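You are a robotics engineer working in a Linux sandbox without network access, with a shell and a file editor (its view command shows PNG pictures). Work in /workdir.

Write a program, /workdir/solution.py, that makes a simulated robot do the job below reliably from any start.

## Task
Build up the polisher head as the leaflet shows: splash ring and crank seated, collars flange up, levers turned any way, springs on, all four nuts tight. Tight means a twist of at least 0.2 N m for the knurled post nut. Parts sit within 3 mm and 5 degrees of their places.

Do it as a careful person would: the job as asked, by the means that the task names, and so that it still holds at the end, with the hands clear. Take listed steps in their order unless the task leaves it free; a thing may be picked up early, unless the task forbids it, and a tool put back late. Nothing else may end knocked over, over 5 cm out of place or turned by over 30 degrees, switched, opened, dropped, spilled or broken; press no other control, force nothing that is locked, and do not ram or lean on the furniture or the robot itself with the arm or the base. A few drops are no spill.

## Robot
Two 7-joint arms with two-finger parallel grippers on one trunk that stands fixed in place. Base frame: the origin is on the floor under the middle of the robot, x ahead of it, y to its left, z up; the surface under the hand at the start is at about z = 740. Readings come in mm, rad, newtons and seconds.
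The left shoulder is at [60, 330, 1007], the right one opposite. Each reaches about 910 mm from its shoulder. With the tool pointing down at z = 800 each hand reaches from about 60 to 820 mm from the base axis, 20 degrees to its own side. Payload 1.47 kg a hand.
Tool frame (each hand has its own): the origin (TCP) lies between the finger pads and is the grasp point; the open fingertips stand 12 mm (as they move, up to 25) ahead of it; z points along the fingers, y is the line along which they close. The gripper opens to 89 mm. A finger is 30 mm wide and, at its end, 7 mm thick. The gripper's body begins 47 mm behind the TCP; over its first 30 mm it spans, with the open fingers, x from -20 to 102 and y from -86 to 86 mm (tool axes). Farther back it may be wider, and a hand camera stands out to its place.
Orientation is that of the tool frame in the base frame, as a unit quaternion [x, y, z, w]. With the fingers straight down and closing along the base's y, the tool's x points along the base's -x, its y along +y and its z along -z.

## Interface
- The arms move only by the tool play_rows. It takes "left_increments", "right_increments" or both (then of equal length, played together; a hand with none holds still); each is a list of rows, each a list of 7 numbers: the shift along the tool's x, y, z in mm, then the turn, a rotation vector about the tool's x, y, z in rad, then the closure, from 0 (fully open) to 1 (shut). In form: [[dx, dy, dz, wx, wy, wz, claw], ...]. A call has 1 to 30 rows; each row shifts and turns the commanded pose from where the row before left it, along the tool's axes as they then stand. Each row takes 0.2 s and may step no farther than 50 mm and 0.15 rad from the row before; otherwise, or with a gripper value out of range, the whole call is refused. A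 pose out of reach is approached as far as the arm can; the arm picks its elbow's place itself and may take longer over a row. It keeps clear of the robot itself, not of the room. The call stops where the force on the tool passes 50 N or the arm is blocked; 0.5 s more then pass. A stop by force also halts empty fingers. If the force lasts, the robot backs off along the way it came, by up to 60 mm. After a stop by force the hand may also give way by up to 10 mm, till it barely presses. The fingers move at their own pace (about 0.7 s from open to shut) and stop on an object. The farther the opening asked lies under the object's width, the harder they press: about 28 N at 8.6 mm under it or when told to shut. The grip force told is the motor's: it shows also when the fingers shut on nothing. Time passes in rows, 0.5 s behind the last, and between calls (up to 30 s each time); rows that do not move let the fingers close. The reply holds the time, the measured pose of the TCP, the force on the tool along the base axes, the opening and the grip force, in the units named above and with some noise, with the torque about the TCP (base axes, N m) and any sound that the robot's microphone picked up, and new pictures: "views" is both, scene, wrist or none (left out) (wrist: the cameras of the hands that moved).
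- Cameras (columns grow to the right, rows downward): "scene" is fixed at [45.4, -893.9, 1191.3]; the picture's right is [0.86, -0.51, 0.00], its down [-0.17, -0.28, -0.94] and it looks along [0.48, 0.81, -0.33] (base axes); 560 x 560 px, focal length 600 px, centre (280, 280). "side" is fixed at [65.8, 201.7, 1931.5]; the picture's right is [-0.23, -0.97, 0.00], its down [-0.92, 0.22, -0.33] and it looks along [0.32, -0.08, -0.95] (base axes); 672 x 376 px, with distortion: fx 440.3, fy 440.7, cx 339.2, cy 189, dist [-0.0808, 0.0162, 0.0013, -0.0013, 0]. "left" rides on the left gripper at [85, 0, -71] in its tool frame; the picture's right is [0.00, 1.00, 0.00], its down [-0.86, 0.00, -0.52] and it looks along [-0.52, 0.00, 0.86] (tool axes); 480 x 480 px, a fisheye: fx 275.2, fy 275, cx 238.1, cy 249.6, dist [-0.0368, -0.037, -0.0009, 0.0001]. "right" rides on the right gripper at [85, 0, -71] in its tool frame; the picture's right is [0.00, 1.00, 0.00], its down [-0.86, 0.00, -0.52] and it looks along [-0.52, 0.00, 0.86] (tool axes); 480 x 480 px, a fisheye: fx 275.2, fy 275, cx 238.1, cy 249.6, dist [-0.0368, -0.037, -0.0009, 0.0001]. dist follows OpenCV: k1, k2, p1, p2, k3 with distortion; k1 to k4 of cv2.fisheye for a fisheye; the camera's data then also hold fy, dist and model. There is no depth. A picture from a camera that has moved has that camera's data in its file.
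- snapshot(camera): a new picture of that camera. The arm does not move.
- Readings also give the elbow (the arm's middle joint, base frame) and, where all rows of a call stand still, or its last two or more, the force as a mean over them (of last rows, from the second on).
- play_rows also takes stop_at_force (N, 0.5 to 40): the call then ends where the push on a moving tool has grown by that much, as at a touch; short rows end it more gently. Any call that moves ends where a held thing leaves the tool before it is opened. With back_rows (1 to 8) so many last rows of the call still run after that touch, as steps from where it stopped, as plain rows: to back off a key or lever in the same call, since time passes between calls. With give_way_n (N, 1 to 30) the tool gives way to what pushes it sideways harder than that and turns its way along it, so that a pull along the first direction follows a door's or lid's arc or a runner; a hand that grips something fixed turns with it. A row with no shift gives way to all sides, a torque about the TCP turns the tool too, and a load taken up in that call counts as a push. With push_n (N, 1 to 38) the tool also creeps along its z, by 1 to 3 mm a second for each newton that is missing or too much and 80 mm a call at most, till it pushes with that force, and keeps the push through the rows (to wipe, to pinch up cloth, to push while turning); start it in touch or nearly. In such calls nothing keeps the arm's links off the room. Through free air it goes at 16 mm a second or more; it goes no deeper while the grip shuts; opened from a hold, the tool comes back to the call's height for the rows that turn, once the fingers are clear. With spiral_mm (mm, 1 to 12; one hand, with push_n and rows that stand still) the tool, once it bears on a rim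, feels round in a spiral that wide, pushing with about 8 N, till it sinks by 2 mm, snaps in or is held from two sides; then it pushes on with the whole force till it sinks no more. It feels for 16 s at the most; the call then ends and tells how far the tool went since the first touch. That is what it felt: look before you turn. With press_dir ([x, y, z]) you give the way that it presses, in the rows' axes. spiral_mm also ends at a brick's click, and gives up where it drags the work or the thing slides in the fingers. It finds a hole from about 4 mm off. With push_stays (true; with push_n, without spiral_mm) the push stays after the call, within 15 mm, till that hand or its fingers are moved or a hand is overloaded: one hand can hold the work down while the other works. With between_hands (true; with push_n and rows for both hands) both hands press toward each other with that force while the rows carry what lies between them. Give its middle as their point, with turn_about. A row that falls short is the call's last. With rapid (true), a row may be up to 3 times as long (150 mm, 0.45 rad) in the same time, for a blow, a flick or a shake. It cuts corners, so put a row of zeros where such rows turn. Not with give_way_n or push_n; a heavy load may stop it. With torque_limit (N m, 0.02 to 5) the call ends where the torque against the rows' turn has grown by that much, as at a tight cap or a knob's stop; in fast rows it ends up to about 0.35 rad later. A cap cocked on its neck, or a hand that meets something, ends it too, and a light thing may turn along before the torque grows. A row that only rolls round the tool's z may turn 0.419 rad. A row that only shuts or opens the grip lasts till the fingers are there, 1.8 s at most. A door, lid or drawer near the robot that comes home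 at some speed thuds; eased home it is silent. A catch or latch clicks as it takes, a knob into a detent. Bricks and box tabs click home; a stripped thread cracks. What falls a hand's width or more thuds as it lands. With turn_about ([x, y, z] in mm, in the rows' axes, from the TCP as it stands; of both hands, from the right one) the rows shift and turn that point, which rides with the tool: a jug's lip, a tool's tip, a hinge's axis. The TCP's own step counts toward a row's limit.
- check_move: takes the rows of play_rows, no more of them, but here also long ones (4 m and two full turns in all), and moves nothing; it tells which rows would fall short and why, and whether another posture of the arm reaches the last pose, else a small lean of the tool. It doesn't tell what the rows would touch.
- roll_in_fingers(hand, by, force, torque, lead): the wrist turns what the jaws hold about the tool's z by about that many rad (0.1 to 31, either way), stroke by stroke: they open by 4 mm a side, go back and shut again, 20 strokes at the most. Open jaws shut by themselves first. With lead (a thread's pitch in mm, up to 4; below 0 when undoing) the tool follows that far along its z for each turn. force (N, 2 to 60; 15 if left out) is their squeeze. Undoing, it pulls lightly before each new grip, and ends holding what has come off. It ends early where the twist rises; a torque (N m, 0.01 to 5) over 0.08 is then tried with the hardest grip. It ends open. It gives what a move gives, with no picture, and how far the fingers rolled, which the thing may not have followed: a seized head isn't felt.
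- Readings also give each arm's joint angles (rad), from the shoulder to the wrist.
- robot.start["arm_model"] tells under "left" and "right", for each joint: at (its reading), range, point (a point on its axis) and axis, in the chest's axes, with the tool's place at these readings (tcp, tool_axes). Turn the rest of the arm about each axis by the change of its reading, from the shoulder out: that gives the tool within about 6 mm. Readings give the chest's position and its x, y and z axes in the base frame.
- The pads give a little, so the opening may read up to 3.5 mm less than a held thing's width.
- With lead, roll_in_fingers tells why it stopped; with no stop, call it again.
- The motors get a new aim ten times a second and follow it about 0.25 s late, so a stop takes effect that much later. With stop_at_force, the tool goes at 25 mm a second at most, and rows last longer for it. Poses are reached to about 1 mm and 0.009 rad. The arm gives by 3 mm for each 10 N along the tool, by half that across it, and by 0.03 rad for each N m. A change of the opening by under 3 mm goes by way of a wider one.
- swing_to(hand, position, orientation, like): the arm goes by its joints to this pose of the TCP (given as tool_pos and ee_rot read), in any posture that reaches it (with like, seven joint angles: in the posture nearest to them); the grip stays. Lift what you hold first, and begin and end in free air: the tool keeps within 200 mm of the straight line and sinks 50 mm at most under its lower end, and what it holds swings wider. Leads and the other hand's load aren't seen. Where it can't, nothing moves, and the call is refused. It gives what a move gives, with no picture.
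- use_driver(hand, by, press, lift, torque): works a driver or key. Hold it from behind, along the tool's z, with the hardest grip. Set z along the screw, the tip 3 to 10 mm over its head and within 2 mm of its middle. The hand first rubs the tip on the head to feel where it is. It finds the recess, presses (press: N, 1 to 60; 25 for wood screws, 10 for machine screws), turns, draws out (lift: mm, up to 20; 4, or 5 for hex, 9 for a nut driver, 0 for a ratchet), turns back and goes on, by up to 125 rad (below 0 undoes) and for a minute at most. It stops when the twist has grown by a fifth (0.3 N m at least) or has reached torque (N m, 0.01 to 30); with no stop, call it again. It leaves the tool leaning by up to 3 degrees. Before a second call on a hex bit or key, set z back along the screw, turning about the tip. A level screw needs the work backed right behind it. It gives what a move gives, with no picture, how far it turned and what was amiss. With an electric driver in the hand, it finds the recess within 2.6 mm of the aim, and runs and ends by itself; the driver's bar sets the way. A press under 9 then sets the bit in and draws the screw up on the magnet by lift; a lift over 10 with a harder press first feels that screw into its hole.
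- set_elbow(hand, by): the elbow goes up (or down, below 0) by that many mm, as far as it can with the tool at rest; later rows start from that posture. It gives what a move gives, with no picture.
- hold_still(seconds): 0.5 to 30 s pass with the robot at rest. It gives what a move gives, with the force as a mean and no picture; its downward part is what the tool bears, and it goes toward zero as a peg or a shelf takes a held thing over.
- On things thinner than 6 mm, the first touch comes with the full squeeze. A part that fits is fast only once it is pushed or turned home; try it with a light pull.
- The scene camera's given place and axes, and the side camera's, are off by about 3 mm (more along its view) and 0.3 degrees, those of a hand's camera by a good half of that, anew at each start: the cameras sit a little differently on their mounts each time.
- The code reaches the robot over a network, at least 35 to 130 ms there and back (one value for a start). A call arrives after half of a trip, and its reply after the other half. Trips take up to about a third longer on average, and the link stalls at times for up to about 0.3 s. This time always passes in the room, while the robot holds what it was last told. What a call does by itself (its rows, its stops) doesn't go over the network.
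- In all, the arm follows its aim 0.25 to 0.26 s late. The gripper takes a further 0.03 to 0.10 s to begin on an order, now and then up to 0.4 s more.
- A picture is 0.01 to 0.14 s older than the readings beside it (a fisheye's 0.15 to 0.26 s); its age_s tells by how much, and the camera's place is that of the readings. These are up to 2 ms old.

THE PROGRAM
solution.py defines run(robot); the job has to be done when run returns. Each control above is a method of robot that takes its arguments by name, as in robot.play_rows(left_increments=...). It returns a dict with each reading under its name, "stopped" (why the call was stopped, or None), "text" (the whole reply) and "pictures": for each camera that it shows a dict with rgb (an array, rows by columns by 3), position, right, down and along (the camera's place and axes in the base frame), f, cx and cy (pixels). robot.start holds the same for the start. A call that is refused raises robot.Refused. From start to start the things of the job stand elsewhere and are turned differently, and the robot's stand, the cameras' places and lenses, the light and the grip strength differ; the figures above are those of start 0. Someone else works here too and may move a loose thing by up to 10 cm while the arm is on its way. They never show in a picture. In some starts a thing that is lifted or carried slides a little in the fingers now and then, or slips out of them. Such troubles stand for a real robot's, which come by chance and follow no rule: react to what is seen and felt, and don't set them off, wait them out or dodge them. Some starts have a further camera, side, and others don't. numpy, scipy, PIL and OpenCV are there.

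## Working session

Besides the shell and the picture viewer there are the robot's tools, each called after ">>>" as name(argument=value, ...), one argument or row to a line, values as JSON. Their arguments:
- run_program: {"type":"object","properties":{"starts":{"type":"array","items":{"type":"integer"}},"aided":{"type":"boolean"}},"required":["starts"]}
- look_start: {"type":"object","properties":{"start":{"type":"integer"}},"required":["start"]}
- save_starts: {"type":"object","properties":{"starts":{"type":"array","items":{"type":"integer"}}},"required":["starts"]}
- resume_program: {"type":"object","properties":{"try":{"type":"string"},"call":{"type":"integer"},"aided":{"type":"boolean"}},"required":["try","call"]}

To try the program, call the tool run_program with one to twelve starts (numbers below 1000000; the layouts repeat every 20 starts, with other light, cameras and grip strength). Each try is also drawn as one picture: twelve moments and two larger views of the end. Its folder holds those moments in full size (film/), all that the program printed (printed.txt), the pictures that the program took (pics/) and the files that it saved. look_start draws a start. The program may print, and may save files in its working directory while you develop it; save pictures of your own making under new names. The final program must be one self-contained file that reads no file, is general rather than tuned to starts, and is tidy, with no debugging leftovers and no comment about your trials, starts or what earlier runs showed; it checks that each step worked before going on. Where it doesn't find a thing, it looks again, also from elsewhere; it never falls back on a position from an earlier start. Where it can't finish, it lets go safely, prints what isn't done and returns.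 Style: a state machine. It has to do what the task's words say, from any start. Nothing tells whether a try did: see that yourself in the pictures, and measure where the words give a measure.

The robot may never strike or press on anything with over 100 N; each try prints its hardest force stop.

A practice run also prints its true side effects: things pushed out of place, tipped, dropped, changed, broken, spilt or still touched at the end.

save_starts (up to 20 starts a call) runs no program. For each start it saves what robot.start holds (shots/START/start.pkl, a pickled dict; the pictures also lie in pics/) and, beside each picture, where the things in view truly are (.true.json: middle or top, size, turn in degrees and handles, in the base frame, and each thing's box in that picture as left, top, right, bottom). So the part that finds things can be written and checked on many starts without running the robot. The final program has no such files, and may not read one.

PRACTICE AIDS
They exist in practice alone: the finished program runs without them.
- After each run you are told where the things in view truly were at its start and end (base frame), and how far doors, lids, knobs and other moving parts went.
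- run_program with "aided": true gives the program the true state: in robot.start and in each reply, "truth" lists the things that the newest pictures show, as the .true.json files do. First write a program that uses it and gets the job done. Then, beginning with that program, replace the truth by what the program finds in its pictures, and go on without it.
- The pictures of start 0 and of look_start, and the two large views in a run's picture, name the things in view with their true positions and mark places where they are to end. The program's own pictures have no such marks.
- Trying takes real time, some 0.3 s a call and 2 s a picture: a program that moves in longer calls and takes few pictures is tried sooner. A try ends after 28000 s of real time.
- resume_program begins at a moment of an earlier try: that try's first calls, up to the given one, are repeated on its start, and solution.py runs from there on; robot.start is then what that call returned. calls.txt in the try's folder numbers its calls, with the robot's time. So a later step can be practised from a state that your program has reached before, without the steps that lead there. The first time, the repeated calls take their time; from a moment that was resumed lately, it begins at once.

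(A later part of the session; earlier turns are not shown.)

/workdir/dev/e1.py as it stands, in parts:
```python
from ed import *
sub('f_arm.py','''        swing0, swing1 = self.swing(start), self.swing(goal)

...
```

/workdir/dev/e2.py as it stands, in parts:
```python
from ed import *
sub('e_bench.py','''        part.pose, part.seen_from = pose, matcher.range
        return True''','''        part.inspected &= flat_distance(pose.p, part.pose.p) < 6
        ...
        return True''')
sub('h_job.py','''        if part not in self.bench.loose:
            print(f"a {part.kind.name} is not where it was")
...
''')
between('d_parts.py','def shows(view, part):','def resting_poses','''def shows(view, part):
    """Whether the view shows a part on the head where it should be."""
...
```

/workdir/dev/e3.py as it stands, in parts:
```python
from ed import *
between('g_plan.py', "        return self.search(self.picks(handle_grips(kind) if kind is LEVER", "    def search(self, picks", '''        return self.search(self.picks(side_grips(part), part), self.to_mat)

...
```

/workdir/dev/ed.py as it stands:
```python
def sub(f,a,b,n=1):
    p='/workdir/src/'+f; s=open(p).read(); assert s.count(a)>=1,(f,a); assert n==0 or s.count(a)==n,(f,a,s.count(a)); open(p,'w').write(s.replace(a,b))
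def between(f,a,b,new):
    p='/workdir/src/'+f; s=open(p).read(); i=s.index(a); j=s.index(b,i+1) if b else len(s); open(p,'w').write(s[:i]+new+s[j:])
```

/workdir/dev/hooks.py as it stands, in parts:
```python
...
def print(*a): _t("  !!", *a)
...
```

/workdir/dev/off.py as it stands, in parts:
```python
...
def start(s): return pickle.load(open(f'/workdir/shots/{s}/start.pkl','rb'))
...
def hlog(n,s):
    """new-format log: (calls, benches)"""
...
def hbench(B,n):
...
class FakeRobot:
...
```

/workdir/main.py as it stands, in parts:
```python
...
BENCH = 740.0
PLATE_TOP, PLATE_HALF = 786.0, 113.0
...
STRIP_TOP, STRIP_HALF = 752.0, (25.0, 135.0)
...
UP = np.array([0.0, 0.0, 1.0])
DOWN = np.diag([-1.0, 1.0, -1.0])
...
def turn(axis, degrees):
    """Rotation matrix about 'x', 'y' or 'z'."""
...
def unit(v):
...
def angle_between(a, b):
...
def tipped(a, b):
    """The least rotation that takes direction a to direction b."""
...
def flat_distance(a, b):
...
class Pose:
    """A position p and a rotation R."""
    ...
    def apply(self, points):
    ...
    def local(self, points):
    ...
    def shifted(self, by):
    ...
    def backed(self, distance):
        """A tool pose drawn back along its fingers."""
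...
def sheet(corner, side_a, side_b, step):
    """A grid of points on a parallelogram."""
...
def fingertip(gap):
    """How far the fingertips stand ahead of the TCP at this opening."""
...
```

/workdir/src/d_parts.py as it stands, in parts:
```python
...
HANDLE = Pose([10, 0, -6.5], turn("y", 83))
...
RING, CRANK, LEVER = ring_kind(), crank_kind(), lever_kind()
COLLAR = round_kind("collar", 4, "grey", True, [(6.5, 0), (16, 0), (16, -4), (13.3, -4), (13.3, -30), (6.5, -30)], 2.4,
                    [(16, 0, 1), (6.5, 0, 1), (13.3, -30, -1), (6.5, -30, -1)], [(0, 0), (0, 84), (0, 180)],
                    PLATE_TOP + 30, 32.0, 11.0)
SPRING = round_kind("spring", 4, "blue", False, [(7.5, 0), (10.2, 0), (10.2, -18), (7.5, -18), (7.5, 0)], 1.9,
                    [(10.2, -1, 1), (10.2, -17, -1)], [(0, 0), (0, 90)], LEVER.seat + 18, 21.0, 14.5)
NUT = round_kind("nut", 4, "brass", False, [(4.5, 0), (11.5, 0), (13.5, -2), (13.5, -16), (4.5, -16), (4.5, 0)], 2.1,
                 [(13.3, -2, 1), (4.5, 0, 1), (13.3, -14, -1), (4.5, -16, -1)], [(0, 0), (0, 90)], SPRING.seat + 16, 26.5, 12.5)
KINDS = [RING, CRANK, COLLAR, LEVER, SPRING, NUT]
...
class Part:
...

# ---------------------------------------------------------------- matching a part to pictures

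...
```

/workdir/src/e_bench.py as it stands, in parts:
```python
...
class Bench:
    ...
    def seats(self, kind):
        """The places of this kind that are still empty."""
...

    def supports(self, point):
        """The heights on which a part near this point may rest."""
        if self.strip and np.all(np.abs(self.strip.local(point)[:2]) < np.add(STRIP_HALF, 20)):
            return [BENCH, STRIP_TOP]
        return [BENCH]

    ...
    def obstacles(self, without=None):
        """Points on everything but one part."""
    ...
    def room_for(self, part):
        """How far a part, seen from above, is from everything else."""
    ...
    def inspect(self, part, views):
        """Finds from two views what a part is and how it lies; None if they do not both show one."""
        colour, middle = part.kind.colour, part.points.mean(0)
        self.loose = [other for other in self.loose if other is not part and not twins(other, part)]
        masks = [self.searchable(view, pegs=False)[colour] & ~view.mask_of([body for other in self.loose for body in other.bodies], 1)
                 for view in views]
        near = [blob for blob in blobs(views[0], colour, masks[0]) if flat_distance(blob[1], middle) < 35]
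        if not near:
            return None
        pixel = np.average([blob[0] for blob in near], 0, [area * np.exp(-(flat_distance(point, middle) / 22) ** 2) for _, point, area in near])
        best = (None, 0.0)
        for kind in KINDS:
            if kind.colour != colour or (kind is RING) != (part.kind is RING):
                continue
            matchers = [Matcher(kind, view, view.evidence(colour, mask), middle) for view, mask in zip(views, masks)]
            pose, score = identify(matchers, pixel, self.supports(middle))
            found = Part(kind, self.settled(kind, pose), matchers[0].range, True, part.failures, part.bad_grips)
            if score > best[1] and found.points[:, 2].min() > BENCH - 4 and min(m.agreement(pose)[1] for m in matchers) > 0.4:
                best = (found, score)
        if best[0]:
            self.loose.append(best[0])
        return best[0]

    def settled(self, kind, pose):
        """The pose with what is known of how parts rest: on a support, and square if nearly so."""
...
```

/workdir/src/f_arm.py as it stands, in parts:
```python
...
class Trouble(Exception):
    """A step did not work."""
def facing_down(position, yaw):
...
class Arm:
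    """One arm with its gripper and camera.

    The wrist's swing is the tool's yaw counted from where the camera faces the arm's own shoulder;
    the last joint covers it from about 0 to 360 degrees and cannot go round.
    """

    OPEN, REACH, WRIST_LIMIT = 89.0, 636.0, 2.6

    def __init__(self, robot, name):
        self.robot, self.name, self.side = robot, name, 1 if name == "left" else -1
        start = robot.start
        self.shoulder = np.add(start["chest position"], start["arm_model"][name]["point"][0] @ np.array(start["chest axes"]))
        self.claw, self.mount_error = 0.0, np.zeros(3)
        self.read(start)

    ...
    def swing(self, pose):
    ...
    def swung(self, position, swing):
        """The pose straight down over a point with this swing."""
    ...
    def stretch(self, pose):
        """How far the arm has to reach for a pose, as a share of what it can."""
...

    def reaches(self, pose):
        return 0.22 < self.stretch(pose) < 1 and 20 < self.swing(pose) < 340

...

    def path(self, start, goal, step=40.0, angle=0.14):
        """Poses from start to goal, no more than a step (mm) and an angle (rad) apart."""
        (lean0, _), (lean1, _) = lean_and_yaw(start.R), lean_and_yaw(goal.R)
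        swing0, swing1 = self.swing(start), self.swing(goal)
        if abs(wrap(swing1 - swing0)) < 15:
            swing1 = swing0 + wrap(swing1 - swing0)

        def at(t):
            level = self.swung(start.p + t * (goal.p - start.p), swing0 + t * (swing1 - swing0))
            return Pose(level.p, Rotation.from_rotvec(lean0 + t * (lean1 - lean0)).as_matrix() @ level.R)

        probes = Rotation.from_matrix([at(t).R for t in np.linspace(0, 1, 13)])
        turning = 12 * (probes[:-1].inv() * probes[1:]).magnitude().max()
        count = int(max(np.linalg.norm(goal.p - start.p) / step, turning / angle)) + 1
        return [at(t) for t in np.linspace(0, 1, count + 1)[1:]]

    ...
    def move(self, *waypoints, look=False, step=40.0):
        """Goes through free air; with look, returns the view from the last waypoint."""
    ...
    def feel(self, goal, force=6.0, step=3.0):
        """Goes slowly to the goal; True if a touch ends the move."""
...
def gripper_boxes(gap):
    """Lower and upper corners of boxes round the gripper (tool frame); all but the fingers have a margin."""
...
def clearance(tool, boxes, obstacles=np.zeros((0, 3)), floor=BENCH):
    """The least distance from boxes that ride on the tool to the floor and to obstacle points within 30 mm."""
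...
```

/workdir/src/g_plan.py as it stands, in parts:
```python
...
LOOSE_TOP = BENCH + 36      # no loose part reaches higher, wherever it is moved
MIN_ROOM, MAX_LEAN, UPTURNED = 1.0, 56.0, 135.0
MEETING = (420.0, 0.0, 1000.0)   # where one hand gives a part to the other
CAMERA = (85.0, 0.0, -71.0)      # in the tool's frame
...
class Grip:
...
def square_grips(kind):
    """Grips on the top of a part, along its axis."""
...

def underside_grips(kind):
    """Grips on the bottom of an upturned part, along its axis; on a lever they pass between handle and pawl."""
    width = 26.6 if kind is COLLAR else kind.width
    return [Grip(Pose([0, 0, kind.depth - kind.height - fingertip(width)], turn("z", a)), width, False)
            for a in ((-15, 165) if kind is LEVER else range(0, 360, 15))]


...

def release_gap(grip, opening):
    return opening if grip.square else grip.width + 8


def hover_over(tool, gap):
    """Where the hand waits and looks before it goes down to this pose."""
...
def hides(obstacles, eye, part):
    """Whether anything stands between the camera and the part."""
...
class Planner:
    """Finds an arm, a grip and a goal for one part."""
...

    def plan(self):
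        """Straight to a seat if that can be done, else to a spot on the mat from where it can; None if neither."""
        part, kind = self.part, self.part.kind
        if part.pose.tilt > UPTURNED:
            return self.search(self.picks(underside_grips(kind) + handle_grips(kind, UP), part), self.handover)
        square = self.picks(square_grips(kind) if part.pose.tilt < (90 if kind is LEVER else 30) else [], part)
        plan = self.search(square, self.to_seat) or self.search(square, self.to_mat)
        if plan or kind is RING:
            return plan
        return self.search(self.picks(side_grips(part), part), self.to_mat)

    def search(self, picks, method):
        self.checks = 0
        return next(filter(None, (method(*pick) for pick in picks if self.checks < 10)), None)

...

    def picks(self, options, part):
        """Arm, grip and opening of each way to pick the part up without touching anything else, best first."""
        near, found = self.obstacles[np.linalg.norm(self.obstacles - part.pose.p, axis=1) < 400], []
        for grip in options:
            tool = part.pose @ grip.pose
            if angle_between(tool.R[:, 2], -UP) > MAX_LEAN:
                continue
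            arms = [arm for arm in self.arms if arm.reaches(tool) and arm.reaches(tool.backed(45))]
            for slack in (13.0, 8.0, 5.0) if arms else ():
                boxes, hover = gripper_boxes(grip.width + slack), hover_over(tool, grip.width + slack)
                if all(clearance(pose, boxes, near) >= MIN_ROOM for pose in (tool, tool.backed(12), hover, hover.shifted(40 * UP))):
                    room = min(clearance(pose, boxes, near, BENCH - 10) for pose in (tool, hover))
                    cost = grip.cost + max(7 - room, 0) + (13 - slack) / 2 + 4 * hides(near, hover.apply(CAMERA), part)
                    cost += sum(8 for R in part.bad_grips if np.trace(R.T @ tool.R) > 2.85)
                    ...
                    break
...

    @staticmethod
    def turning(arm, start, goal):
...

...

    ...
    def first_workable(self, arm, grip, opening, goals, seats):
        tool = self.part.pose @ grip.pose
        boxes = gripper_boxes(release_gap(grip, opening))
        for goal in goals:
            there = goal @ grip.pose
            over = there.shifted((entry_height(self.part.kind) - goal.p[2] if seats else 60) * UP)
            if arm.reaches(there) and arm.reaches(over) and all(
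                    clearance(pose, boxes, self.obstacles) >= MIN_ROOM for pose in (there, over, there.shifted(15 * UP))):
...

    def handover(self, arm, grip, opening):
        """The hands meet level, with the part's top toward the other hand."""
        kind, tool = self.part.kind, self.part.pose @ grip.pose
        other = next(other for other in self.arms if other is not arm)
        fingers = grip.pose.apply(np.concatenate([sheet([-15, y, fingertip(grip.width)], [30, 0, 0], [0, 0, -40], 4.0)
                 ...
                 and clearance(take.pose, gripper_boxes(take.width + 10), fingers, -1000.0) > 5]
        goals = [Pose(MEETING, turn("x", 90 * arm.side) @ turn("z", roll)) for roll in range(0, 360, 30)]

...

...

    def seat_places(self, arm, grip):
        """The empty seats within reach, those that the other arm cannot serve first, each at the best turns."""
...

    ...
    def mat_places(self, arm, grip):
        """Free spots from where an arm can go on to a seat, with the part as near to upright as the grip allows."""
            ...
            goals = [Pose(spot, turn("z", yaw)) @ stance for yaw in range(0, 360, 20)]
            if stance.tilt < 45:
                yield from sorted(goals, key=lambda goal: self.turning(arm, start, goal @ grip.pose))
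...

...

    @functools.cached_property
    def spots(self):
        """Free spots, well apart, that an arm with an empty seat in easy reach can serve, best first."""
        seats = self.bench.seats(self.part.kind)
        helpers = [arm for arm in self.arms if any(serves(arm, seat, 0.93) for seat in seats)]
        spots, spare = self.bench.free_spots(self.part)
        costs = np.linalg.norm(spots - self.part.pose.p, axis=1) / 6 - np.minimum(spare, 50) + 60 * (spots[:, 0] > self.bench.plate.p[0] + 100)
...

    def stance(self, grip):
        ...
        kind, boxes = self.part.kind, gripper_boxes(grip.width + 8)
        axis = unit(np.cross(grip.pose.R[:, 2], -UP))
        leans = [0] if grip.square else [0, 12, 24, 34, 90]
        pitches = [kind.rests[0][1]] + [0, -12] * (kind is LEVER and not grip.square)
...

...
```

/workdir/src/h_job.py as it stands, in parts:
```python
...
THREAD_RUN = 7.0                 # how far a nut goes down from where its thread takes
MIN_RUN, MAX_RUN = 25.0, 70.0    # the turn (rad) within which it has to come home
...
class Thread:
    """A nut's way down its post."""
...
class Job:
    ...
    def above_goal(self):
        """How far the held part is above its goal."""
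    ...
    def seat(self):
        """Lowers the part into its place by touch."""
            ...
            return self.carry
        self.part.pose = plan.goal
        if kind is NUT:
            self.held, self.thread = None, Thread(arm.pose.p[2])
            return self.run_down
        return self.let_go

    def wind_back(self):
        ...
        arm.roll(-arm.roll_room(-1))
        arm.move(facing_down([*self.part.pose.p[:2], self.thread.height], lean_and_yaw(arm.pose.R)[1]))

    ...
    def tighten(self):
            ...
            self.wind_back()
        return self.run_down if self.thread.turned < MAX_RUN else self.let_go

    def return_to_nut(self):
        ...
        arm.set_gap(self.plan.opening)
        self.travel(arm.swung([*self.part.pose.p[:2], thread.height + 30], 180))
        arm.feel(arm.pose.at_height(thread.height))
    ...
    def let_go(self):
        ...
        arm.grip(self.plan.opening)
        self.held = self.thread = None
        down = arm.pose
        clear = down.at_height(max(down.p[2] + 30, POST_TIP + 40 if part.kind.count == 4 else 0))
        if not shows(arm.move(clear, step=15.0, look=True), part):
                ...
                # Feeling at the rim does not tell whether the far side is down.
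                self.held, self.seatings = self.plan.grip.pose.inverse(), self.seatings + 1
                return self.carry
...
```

View /workdir/view/a.png

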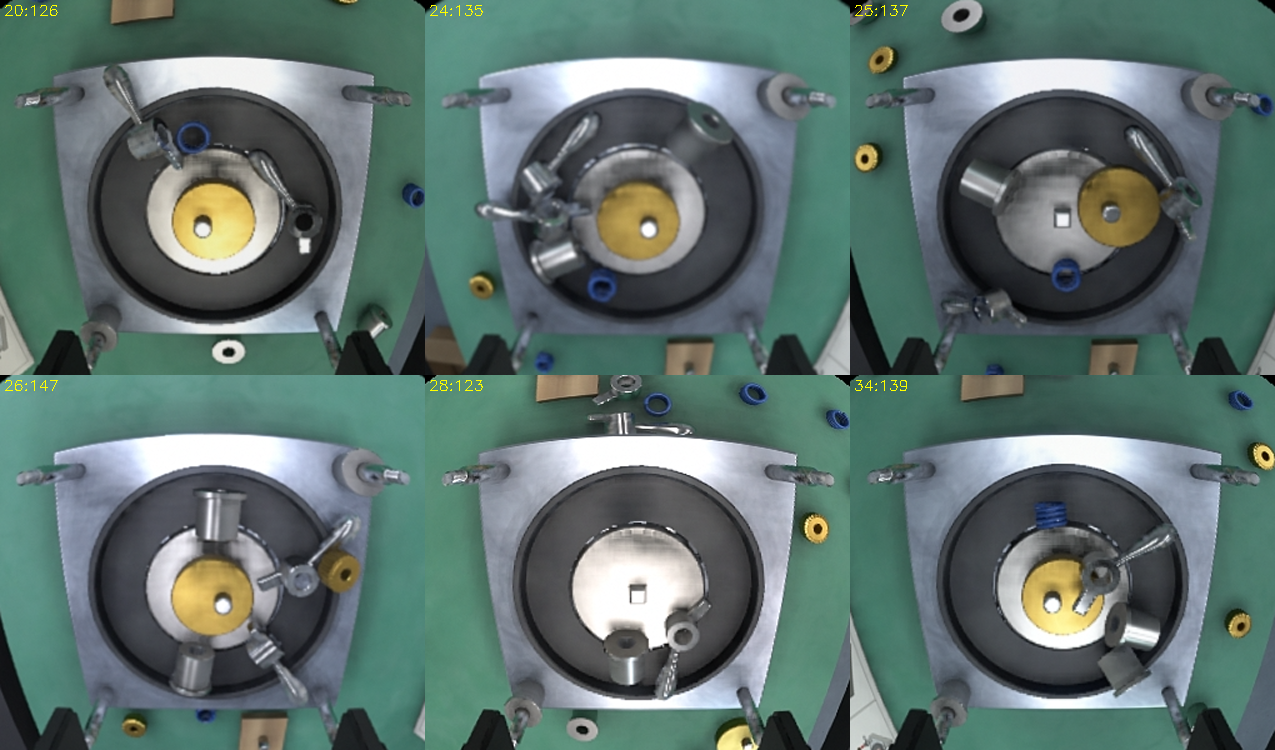

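```bash
cd /workdir; cp -r src dev/src_024; cat > dev/e4.py <<'E'
from ed import *
G='g_plan.py'
between(G, "def underside_grips(kind):", "def release_gap(", '''def pinches(part):
    """Middle, closing line, width and cost of each way in which two pads can squeeze a part."""
    kind, middle = part.kind, Pose([0, 0, -part.kind.height / 2])
    sections = {LEVER: [(middle, 24.0), (HANDLE @ Pose([0, 0, 39]), 14.5)],
                COLLAR: [(Pose([0, 0, -2]), 32.0), (Pose([0, 0, -20]), 26.6)]}.get(kind, [(middle, kind.width)])
    for section, width in sections:
        section = part.pose @ section
        level = unit(np.cross(section.R[:, 2], [1e-6, 0, 1]))
        for across in Rotation.from_rotvec(np.outer(range(0, 360, 9), section.R[:, 2]), degrees=True).apply(level):
            yield section.p, across, width, 0.0
    for side in (-1, 1):
        yield (part.pose @ middle).p + kind.radius / 3 * UP, side * part.pose.R[:, 2], kind.height, 6.0


def pinch_grips(part, along=-UP):
    """Grips from above in which the fingers meet the part at one pinch only; those along a direction in its frame first."""
    points, inverse, found = part.points[::2], part.pose.inverse(), []
    pitches = [turn("y", pitch) for pitch in (0, -11, 11, -23, 23, -37, 37, -50, 50)]
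    for middle, across, width, cost in pinches(part):
        sideways, tip = unit(np.cross(UP, across)), fingertip(width)
        for R in np.stack([sideways, across, np.cross(sideways, across)], 1) @ pitches:
            if angle_between(R[:, 2], -UP) > MAX_LEAN:
                continue
            x, y, z = ((points - middle) @ R).T
            extra = cost + angle_between(inverse.R @ R[:, 2], along) / 3
            for aside, depth in itertools.product((0, -9, 9), (3.5, 5.6, 9, 13)):
                between = (np.abs(x - aside) < 16) & (z < depth + 1)
                if np.abs(y[between]).max() < width / 2 + 0.8 and z[between].min() > depth - 60:
                    tool = Pose(middle + R @ [aside, 0, depth - tip], R)
                    found.append(Grip(inverse @ tool, width, False, extra + abs(aside) / 3 + abs(depth - 9) / 2))
    return sorted(found, key=lambda grip: grip.cost)


''')
between(G, "    def plan(self):", "    def search(self, picks", '''    def plan(self):
        """Straight to a seat if that can be done, else to a spot on the mat from where it can; None if neither."""
        part, kind, plan = self.part, self.part.kind, None
        if part.pose.tilt < (90 if kind is LEVER else 30):
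            square = self.picks(square_grips(kind))
            plan = self.search(square, self.to_seat) or self.search(square, self.to_mat)
        elif part.pose.tilt > UPTURNED and kind not in (RING, NUT):
            plan = self.search(self.picks([grip for grip in pinch_grips(part, UP) if grip.cost < 15]), self.handover)
        if plan or kind is RING:
            return plan
        return self.search(sorted(self.picks(pinch_grips(part)), key=lambda pick: not self.stands_up(pick[1])), self.to_mat)

''')
between(G, "    def picks(self, options, part):", "    @staticmethod", '''    def ways(self, grips, part):
        """Cost, arm, grip and opening of each way to pick a part up without touching anything else."""
        near = self.obstacles[np.linalg.norm(self.obstacles - part.pose.p, axis=1) < 400]
        floor = PLATE_TOP + 3 if self.bench.on_plate(part) else BENCH
        for grip in grips:
            tool = part.pose @ grip.pose
            if angle_between(tool.R[:, 2], -UP) > MAX_LEAN or clearance(tool, gripper_boxes(grip.width + 5), near, floor) < MIN_ROOM:
                continue
            arms = [arm for arm in self.arms if arm.reaches(tool) and arm.reaches(tool.backed(45))]
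            for slack in (13.0, 8.0, 5.0) if arms else ():
                boxes, hover = gripper_boxes(grip.width + slack), hover_over(tool, grip.width + slack)
                if all(clearance(pose, boxes, near, floor) >= MIN_ROOM for pose in (tool, tool.backed(12), hover, hover.shifted(40 * UP))):
                    room = min(clearance(pose, boxes, near, BENCH - 10) for pose in (tool, hover))
                    cost = grip.cost + max(7 - room, 0) + (13 - slack) / 2 + 4 * hides(near, hover.apply(CAMERA), part)
                    cost += sum(8 for R in part.bad_grips if np.trace(R.T @ tool.R) > 2.85)
                    yield from ((cost + self.turning(arm, arm.pose, tool), arm, grip, grip.width + slack) for arm in arms)
                    break

    def picks(self, grips):
        """Arm, grip and opening of the first ways that are found, best first."""
        return [way[1:] for way in sorted(itertools.islice(self.ways(grips, self.part), 100), key=lambda way: way[0])]

''')
between(G, "        kind, tool = self.part.kind, self.part.pose @ grip.pose\n        other =", "        goals = [Pose(MEETING", '''        tool = self.part.pose @ grip.pose
        other = next(other for other in self.arms if other is not arm)
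        fingers = grip.pose.apply(np.concatenate([sheet([-15, y, fingertip(grip.width)], [30, 0, 0], [0, 0, -40], 4.0)
                                                  for y in np.outer((-1, 1), grip.width / 2 + np.array([0, 7, 14])).flat]))
        takes = [take for take in self.takes if clearance(take.pose, gripper_boxes(take.width + 10), fingers, -1000.0) > 5]
''')
sub(G, "    def seat_places(self", '''    @functools.cached_property
    def takes(self):
        """Grips on the part's top with which it can be stood on the mat."""
        return [grip for grip in pinch_grips(Part(self.part.kind, Pose())) if grip.cost < 5 and self.stands_up(grip)]

    def seat_places(self''')
between(G, "            if stance.tilt < 45:", "    @functools.cached_property\n    def spots", '''            if abs(stance.tilt - 90) > 45:
                yield from sorted(goals, key=lambda goal: self.turning(arm, start, goal @ grip.pose))
            else:
                goals.sort(key=lambda goal: angle_between(goal.R[:, 2], arm.shoulder - spot))
                goals = [goal for goal in goals[:7] if arm.reaches(goal @ grip.pose)]
                yield from (goal for goal in goals[:2] if self.checks < MAX_CHECKS and self.can_be_stood_up(goal))

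    def can_be_stood_up(self, pose):
        """Whether the part, laid on its side at this pose, can be stood up with the next grip."""
        self.checks += 0.3
        part = Part(self.part.kind, pose)
        return any(self.stands_up(way[2]) for way in itertools.islice(self.ways(pinch_grips(part), part), 10))

    def stands_up(self, grip):
        stance = self.stance(grip)
        return stance is not None and stance.tilt < 45

''')
sub(G, "if self.checks < 10)", "if self.checks < MAX_CHECKS)")
sub(G, "MIN_ROOM, MAX_LEAN, UPTURNED = 1.0, 56.0, 135.0\n", "MIN_ROOM, MAX_LEAN, UPTURNED, MAX_CHECKS = 1.0, 56.0, 135.0, 10\n")
sub(G, "axis = unit(np.cross(grip.pose.R[:, 2], -UP))", "axis = unit(np.cross(grip.pose.R[:, 2], 1e-3 * grip.pose.R[:, 0] - UP))")
sub(G, "[0, 12, 24, 34, 90]", "[0, 12, 24, 34, 90, 180]")
sub('e_bench.py', "    def supports(self, point):", '''    def on_plate(self, part):
        return np.abs(self.plate.local(part.points.mean(0))[:2]).max() < PLATE_HALF

    def supports(self, point):''')
A='f_arm.py'
sub(A, "OPEN, REACH, WRIST_LIMIT = 89.0, 636.0, 2.6", "OPEN, REACH, NEAREST, WRIST_LIMIT = 89.0, 636.0, 210.0, 2.6")
between(A, "    def reaches(self, pose):", "    def path(self", '''    def in_range(self, pose):
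        return self.stretch(pose) < 1 and flat_distance(pose.backed(247).p, self.shoulder) > self.NEAREST

    def reaches(self, pose):
        return self.in_range(pose) and 20 < self.swing(pose) < 340

    def within_reach(self, pose):
        """The pose, drawn toward the shoulder or away from it if need be."""
        inward = unit((self.shoulder - pose.p) * [1, 1, 0])
        return next(filter(self.in_range, (pose.shifted(by * inward) for by in sorted(range(-200, 200, 4), key=abs))), pose)

''')
J='h_job.py'
sub(J, '''        self.part.pose = plan.goal
        if kind is NUT:
            self.held, self.thread = None, Thread(arm.pose.p[2])
            return self.run_down
        return self.let_go
''', '''        if kind is not NUT:
            return self.let_go
        taken = self.above_goal() > THREAD_RUN / 3
        self.held, self.thread = None, Thread(arm.pose.p[2])
        return self.run_down if taken else self.pull_nut
''')
sub(J, "facing_down([*self.part.pose.p[:2], self.thread.height]", "facing_down([*self.plan.goal.p[:2], self.thread.height]")
sub(J, "arm.swung([*self.part.pose.p[:2], thread.height + 30], 180)", "arm.swung([*self.plan.goal.p[:2], thread.height + 30], 180)")
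sub(J, '''        return self.run_down if self.thread.turned < MAX_RUN else self.let_go
''', '''        return self.run_down if self.thread.turned < MAX_RUN else self.pull_nut

    def pull_nut(self):
        """Tries a doubtful nut with a light pull. One that comes off is upside down and has slid over the thread."""
        arm = self.arm
        arm.grip(0)
        down = arm.pose
        if arm.feel(down.shifted(25 * UP)):
            arm.move(down, step=3.0)
            return self.run_down if self.thread.turned < MAX_RUN else self.let_go
        self.held, self.thread = down.inverse() @ turned_over(NUT, self.plan.goal), None
        self.plan.grip = Grip(self.held.inverse(), NUT.width, False)
        raise Trouble("the nut is upside down")
''')
sub(J, '''        self.held = self.thread = None
        down = arm.pose
''', '''        self.held = self.thread = None
        down, picked, part.pose = arm.pose, part.pose, self.plan.goal
''')
sub(J, '''self.held, self.seatings = self.plan.grip.pose.inverse(), self.seatings + 1''', '''self.held, self.seatings, part.pose = self.plan.grip.pose.inverse(), self.seatings + 1, picked''')
D='d_parts.py'
sub(D, "(4.5, -16, -1)], [(0, 0), (0, 90)], SPRING.seat", "(4.5, -16, -1)], [(0, 0), (0, 90), (0, 180)], SPRING.seat")
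sub(D, "# ---------------------------------------------------------------- matching", '''def turned_over(kind, pose):
    return pose @ Pose([0, 0, -kind.height], DOWN)


# ---------------------------------------------------------------- matching''')
sub('e_bench.py', '''            found = Part(kind, self.settled(kind, pose)''', '''            if kind is NUT and pose.R[:, 2] @ part.pose.R[:, 2] < -0.5:   # both of its ends look alike
                pose = turned_over(kind, pose)
            found = Part(kind, self.settled(kind, pose)''')
E
cd dev; python3 e4.py; cd ..; sh dev/build.sh; cat > dev/t32.py <<'E'
from off import *
import time,multiprocessing as mp
# offline: random landings -> chain of plans
def mk(run,s):
    C,B=hlog(run,s);R=FakeRobot(start(s%20));R.check_move=lambda **k:''
    return B,R
RUNS=[(23,s) for s in (40,44,45,46,47,52,58,11,16,42,48)]
DATA=[mk(*r) for r in RUNS]
def scene(seed):
    rng=np.random.default_rng(seed);B,R=DATA[seed%len(DATA)]
    while True:
        b=hbench(B,B[rng.integers(len(B))]['n']);kind=next((k for k in KINDS if b.seats(k)),None)
        c=[p for p in b.loose if p.kind is kind]
        if c and kind is not RING: break
    p=c[rng.integers(len(c))];seat=b.seats(kind)[0];o=p.pose.p.copy();tree=cKDTree(b.obstacles(p))
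    rests={LEVER:[(0,13),(90,0),(-90,0),(180,0)],NUT:[(0,0),(0,90),(0,180)]}.get(kind,kind.rests)
    while True:
        roll,pitch=rests[rng.integers(len(rests))];Rm=turn('z',rng.uniform(0,360))@turn('y',pitch)@turn('x',roll)
        xy=(o+(seat.p-o)*rng.uniform(0,1))[:2]+rng.normal(0,45,2)
        p.pose=Pose([*xy,BENCH-(kind.skin[0]@Rm[2]).min()],Rm)
        if tree.query(p.points)[0].min()>2.5 and not b.on_plate(p) and xy[0]>215 and not(b.strip and (np.abs(b.strip.local(p.points)[:,:2])<STRIP_HALF).all(1).any()) and not (b.leaflet and b.leaflet.local(p.pose.p)[0]>0 and abs(b.leaflet.local(p.pose.p)[1])<220): break
    return b,p,[Arm(R,'right'),Arm(R,'left')]
def one(seed):
    b,p,arms=scene(seed);t=time.time();chain=[];p0=p.pose
    info=(seed,p.kind.name,round(p.pose.tilt),b.plate.local(p.pose.p)[:2].round(),round(b.room_for(p)))
    for i in range(5):
        pl=Planner(b,arms,p,lambda a:None).plan()
        if pl is None: chain.append('NONE');break
        if pl.seats: chain.append('seat');break
        if pl.taker:
            chain.append('hand');q=Planner(b,arms,p,lambda a:None);g=next(q.mat_places(pl.taker.arm,pl.taker.grip),None)
            if g is None: chain.append('NOSPOT');break
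        else: g=pl.goal;chain.append('mat%d'%round(g.tilt))
        if g.tilt<60: g=Pose(g.p,tipped(g.R@turn("y",p.kind.rests[0][1])[2],UP)@g.R)
        g=b.settled(p.kind,g);p.pose=g.shifted((BENCH-g.apply(p.kind.skin[0])[:,2].min())*UP)
    return info,chain,time.time()-t
if __name__=='__main__':
    import collections
    with mp.Pool() as P: res=P.map(one,range(int(sys.argv[1]),int(sys.argv[2])),1)
    cnt=collections.Counter((i[1],i[2],' '.join(c)) for i,c,t in res)
    for k in sorted(cnt): print(k,cnt[k])
    for i,c,t in res:
        if c[-1]!='seat': print(i,c,round(t))
    print('time',np.percentile([t for *_,t in res],[50,90,100]))
E
nproc; cd dev; OMP_NUM_THREADS=1 OPENBLAS_NUM_THREADS=1 timeout 560 python3 t32.py 0 150
```

```text
2
('collar', 0, 'seat') 8
('collar', 84, 'mat0 seat') 3
('collar', 84, 'mat24 seat') 1
('collar', 84, 'mat34 seat') 1
('collar', 84, 'mat90 mat0 seat') 1
('collar', 180, 'hand seat') 10
('crank', 0, 'seat') 3
('crank', 90, 'mat12 seat') 2
('crank', 90, 'mat24 seat') 1
('crank', 157, 'hand seat') 2
('lever', 13, 'mat13 seat') 2
('lever', 13, 'seat') 8
('lever', 90, 'mat12 seat') 4
('lever', 90, 'mat16 seat') 1
('lever', 90, 'mat24 seat') 9
('lever', 90, 'mat26 seat') 1
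('lever', 90, 'mat33 seat') 2
('lever', 90, 'mat34 seat') 2
('lever', 90, 'mat43 seat') 1
('lever', 180, 'hand seat') 11
('nut', 0, 'mat0 seat') 3
('nut', 0, 'seat') 10
('nut', 90, 'NONE') 1
('nut', 90, 'mat24 seat') 2
('nut', 90, 'mat34 seat') 8
('nut', 90, 'mat90 mat34 seat') 1
('nut', 180, 'mat180 mat180 mat180 mat180 mat180') 13
('spring', 0, 'mat0 mat0 mat0 mat0 mat0') 1
('spring', 0, 'seat') 20
('spring', 90, 'NONE') 2
('spring', 90, 'mat24 seat') 7
('spring', 90, 'mat34 seat') 5
('spring', 90, 'mat90 mat24 seat') 1
('spring', 90, 'mat90 mat34 seat') 3
(0, 'nut', 180, array([ -90., -421.]), 106) ['mat180', 'mat180', 'mat180', 'mat180', 'mat180'] 7
(13, 'nut', 180, array([ -70., -198.]), 69) ['mat180', 'mat180', 'mat180', 'mat180', 'mat180'] 22
(15, 'nut', 180, array([-136.,  -75.]), 8) ['mat180', 'mat180', 'mat180', 'mat180', 'mat180'] 28
(16, 'spring', 90, array([  23., -248.]), 3) ['NONE'] 3
(26, 'nut', 90, array([ -58., -141.]), 4) ['NONE'] 4
(32, 'nut', 180, array([-163., -148.]), 45) ['mat180', 'mat180', 'mat180', 'mat180', 'mat180'] 20
(50, 'nut', 180, array([ -91., -185.]), 14) ['mat180', 'mat180', 'mat180', 'mat180', 'mat180'] 18
(53, 'nut', 180, array([-144.,  -98.]), 13) ['mat180', 'mat180', 'mat180', 'mat180', 'mat180'] 18
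(55, 'nut', 180, array([ -67., -337.]), 82) ['mat180', 'mat180', 'mat180', 'mat180', 'mat180'] 10
(59, 'nut', 180, array([ -70., -284.]), 86) ['mat180', 'mat180', 'mat180', 'mat180', 'mat180'] 15
(66, 'nut', 180, array([-125., -340.]), 141) ['mat180', 'mat180', 'mat180', 'mat180', 'mat180'] 7
(78, 'nut', 180, array([ -19., -180.]), 33) ['mat180', 'mat180', 'mat180', 'mat180', 'mat180'] 26
(80, 'nut', 180, array([-137., -494.]), 170) ['mat180', 'mat180', 'mat180', 'mat180', 'mat180'] 4
(91, 'spring', 0, array([-131.,   45.]), 5) ['mat0', 'mat0', 'mat0', 'mat0', 'mat0'] 9
(96, 'nut', 180, array([-162., -136.]), 12) ['mat180', 'mat180', 'mat180', 'mat180', 'mat180'] 27
(124, 'nut', 180, array([ -55., -157.]), 28) ['mat180', 'mat180', 'mat180', 'mat180', 'mat180'] 24
(138, 'spring', 90, array([-139.,  -74.]), 4) ['NONE'] 4
time [ 1.6  7.9 27.5]
```

```bash
cd /workdir; ls; wc -l src/*.py
```

```text
dev
main.py
pics
runs
shots
solution.py
src
start0
view
  142 src/a_base.py
  163 src/b_view.py
  119 src/c_fixtures.py
  328 src/d_parts.py
  213 src/e_bench.py
  210 src/f_arm.py
  271 src/g_plan.py
  519 src/h_job.py
 1965 total
```

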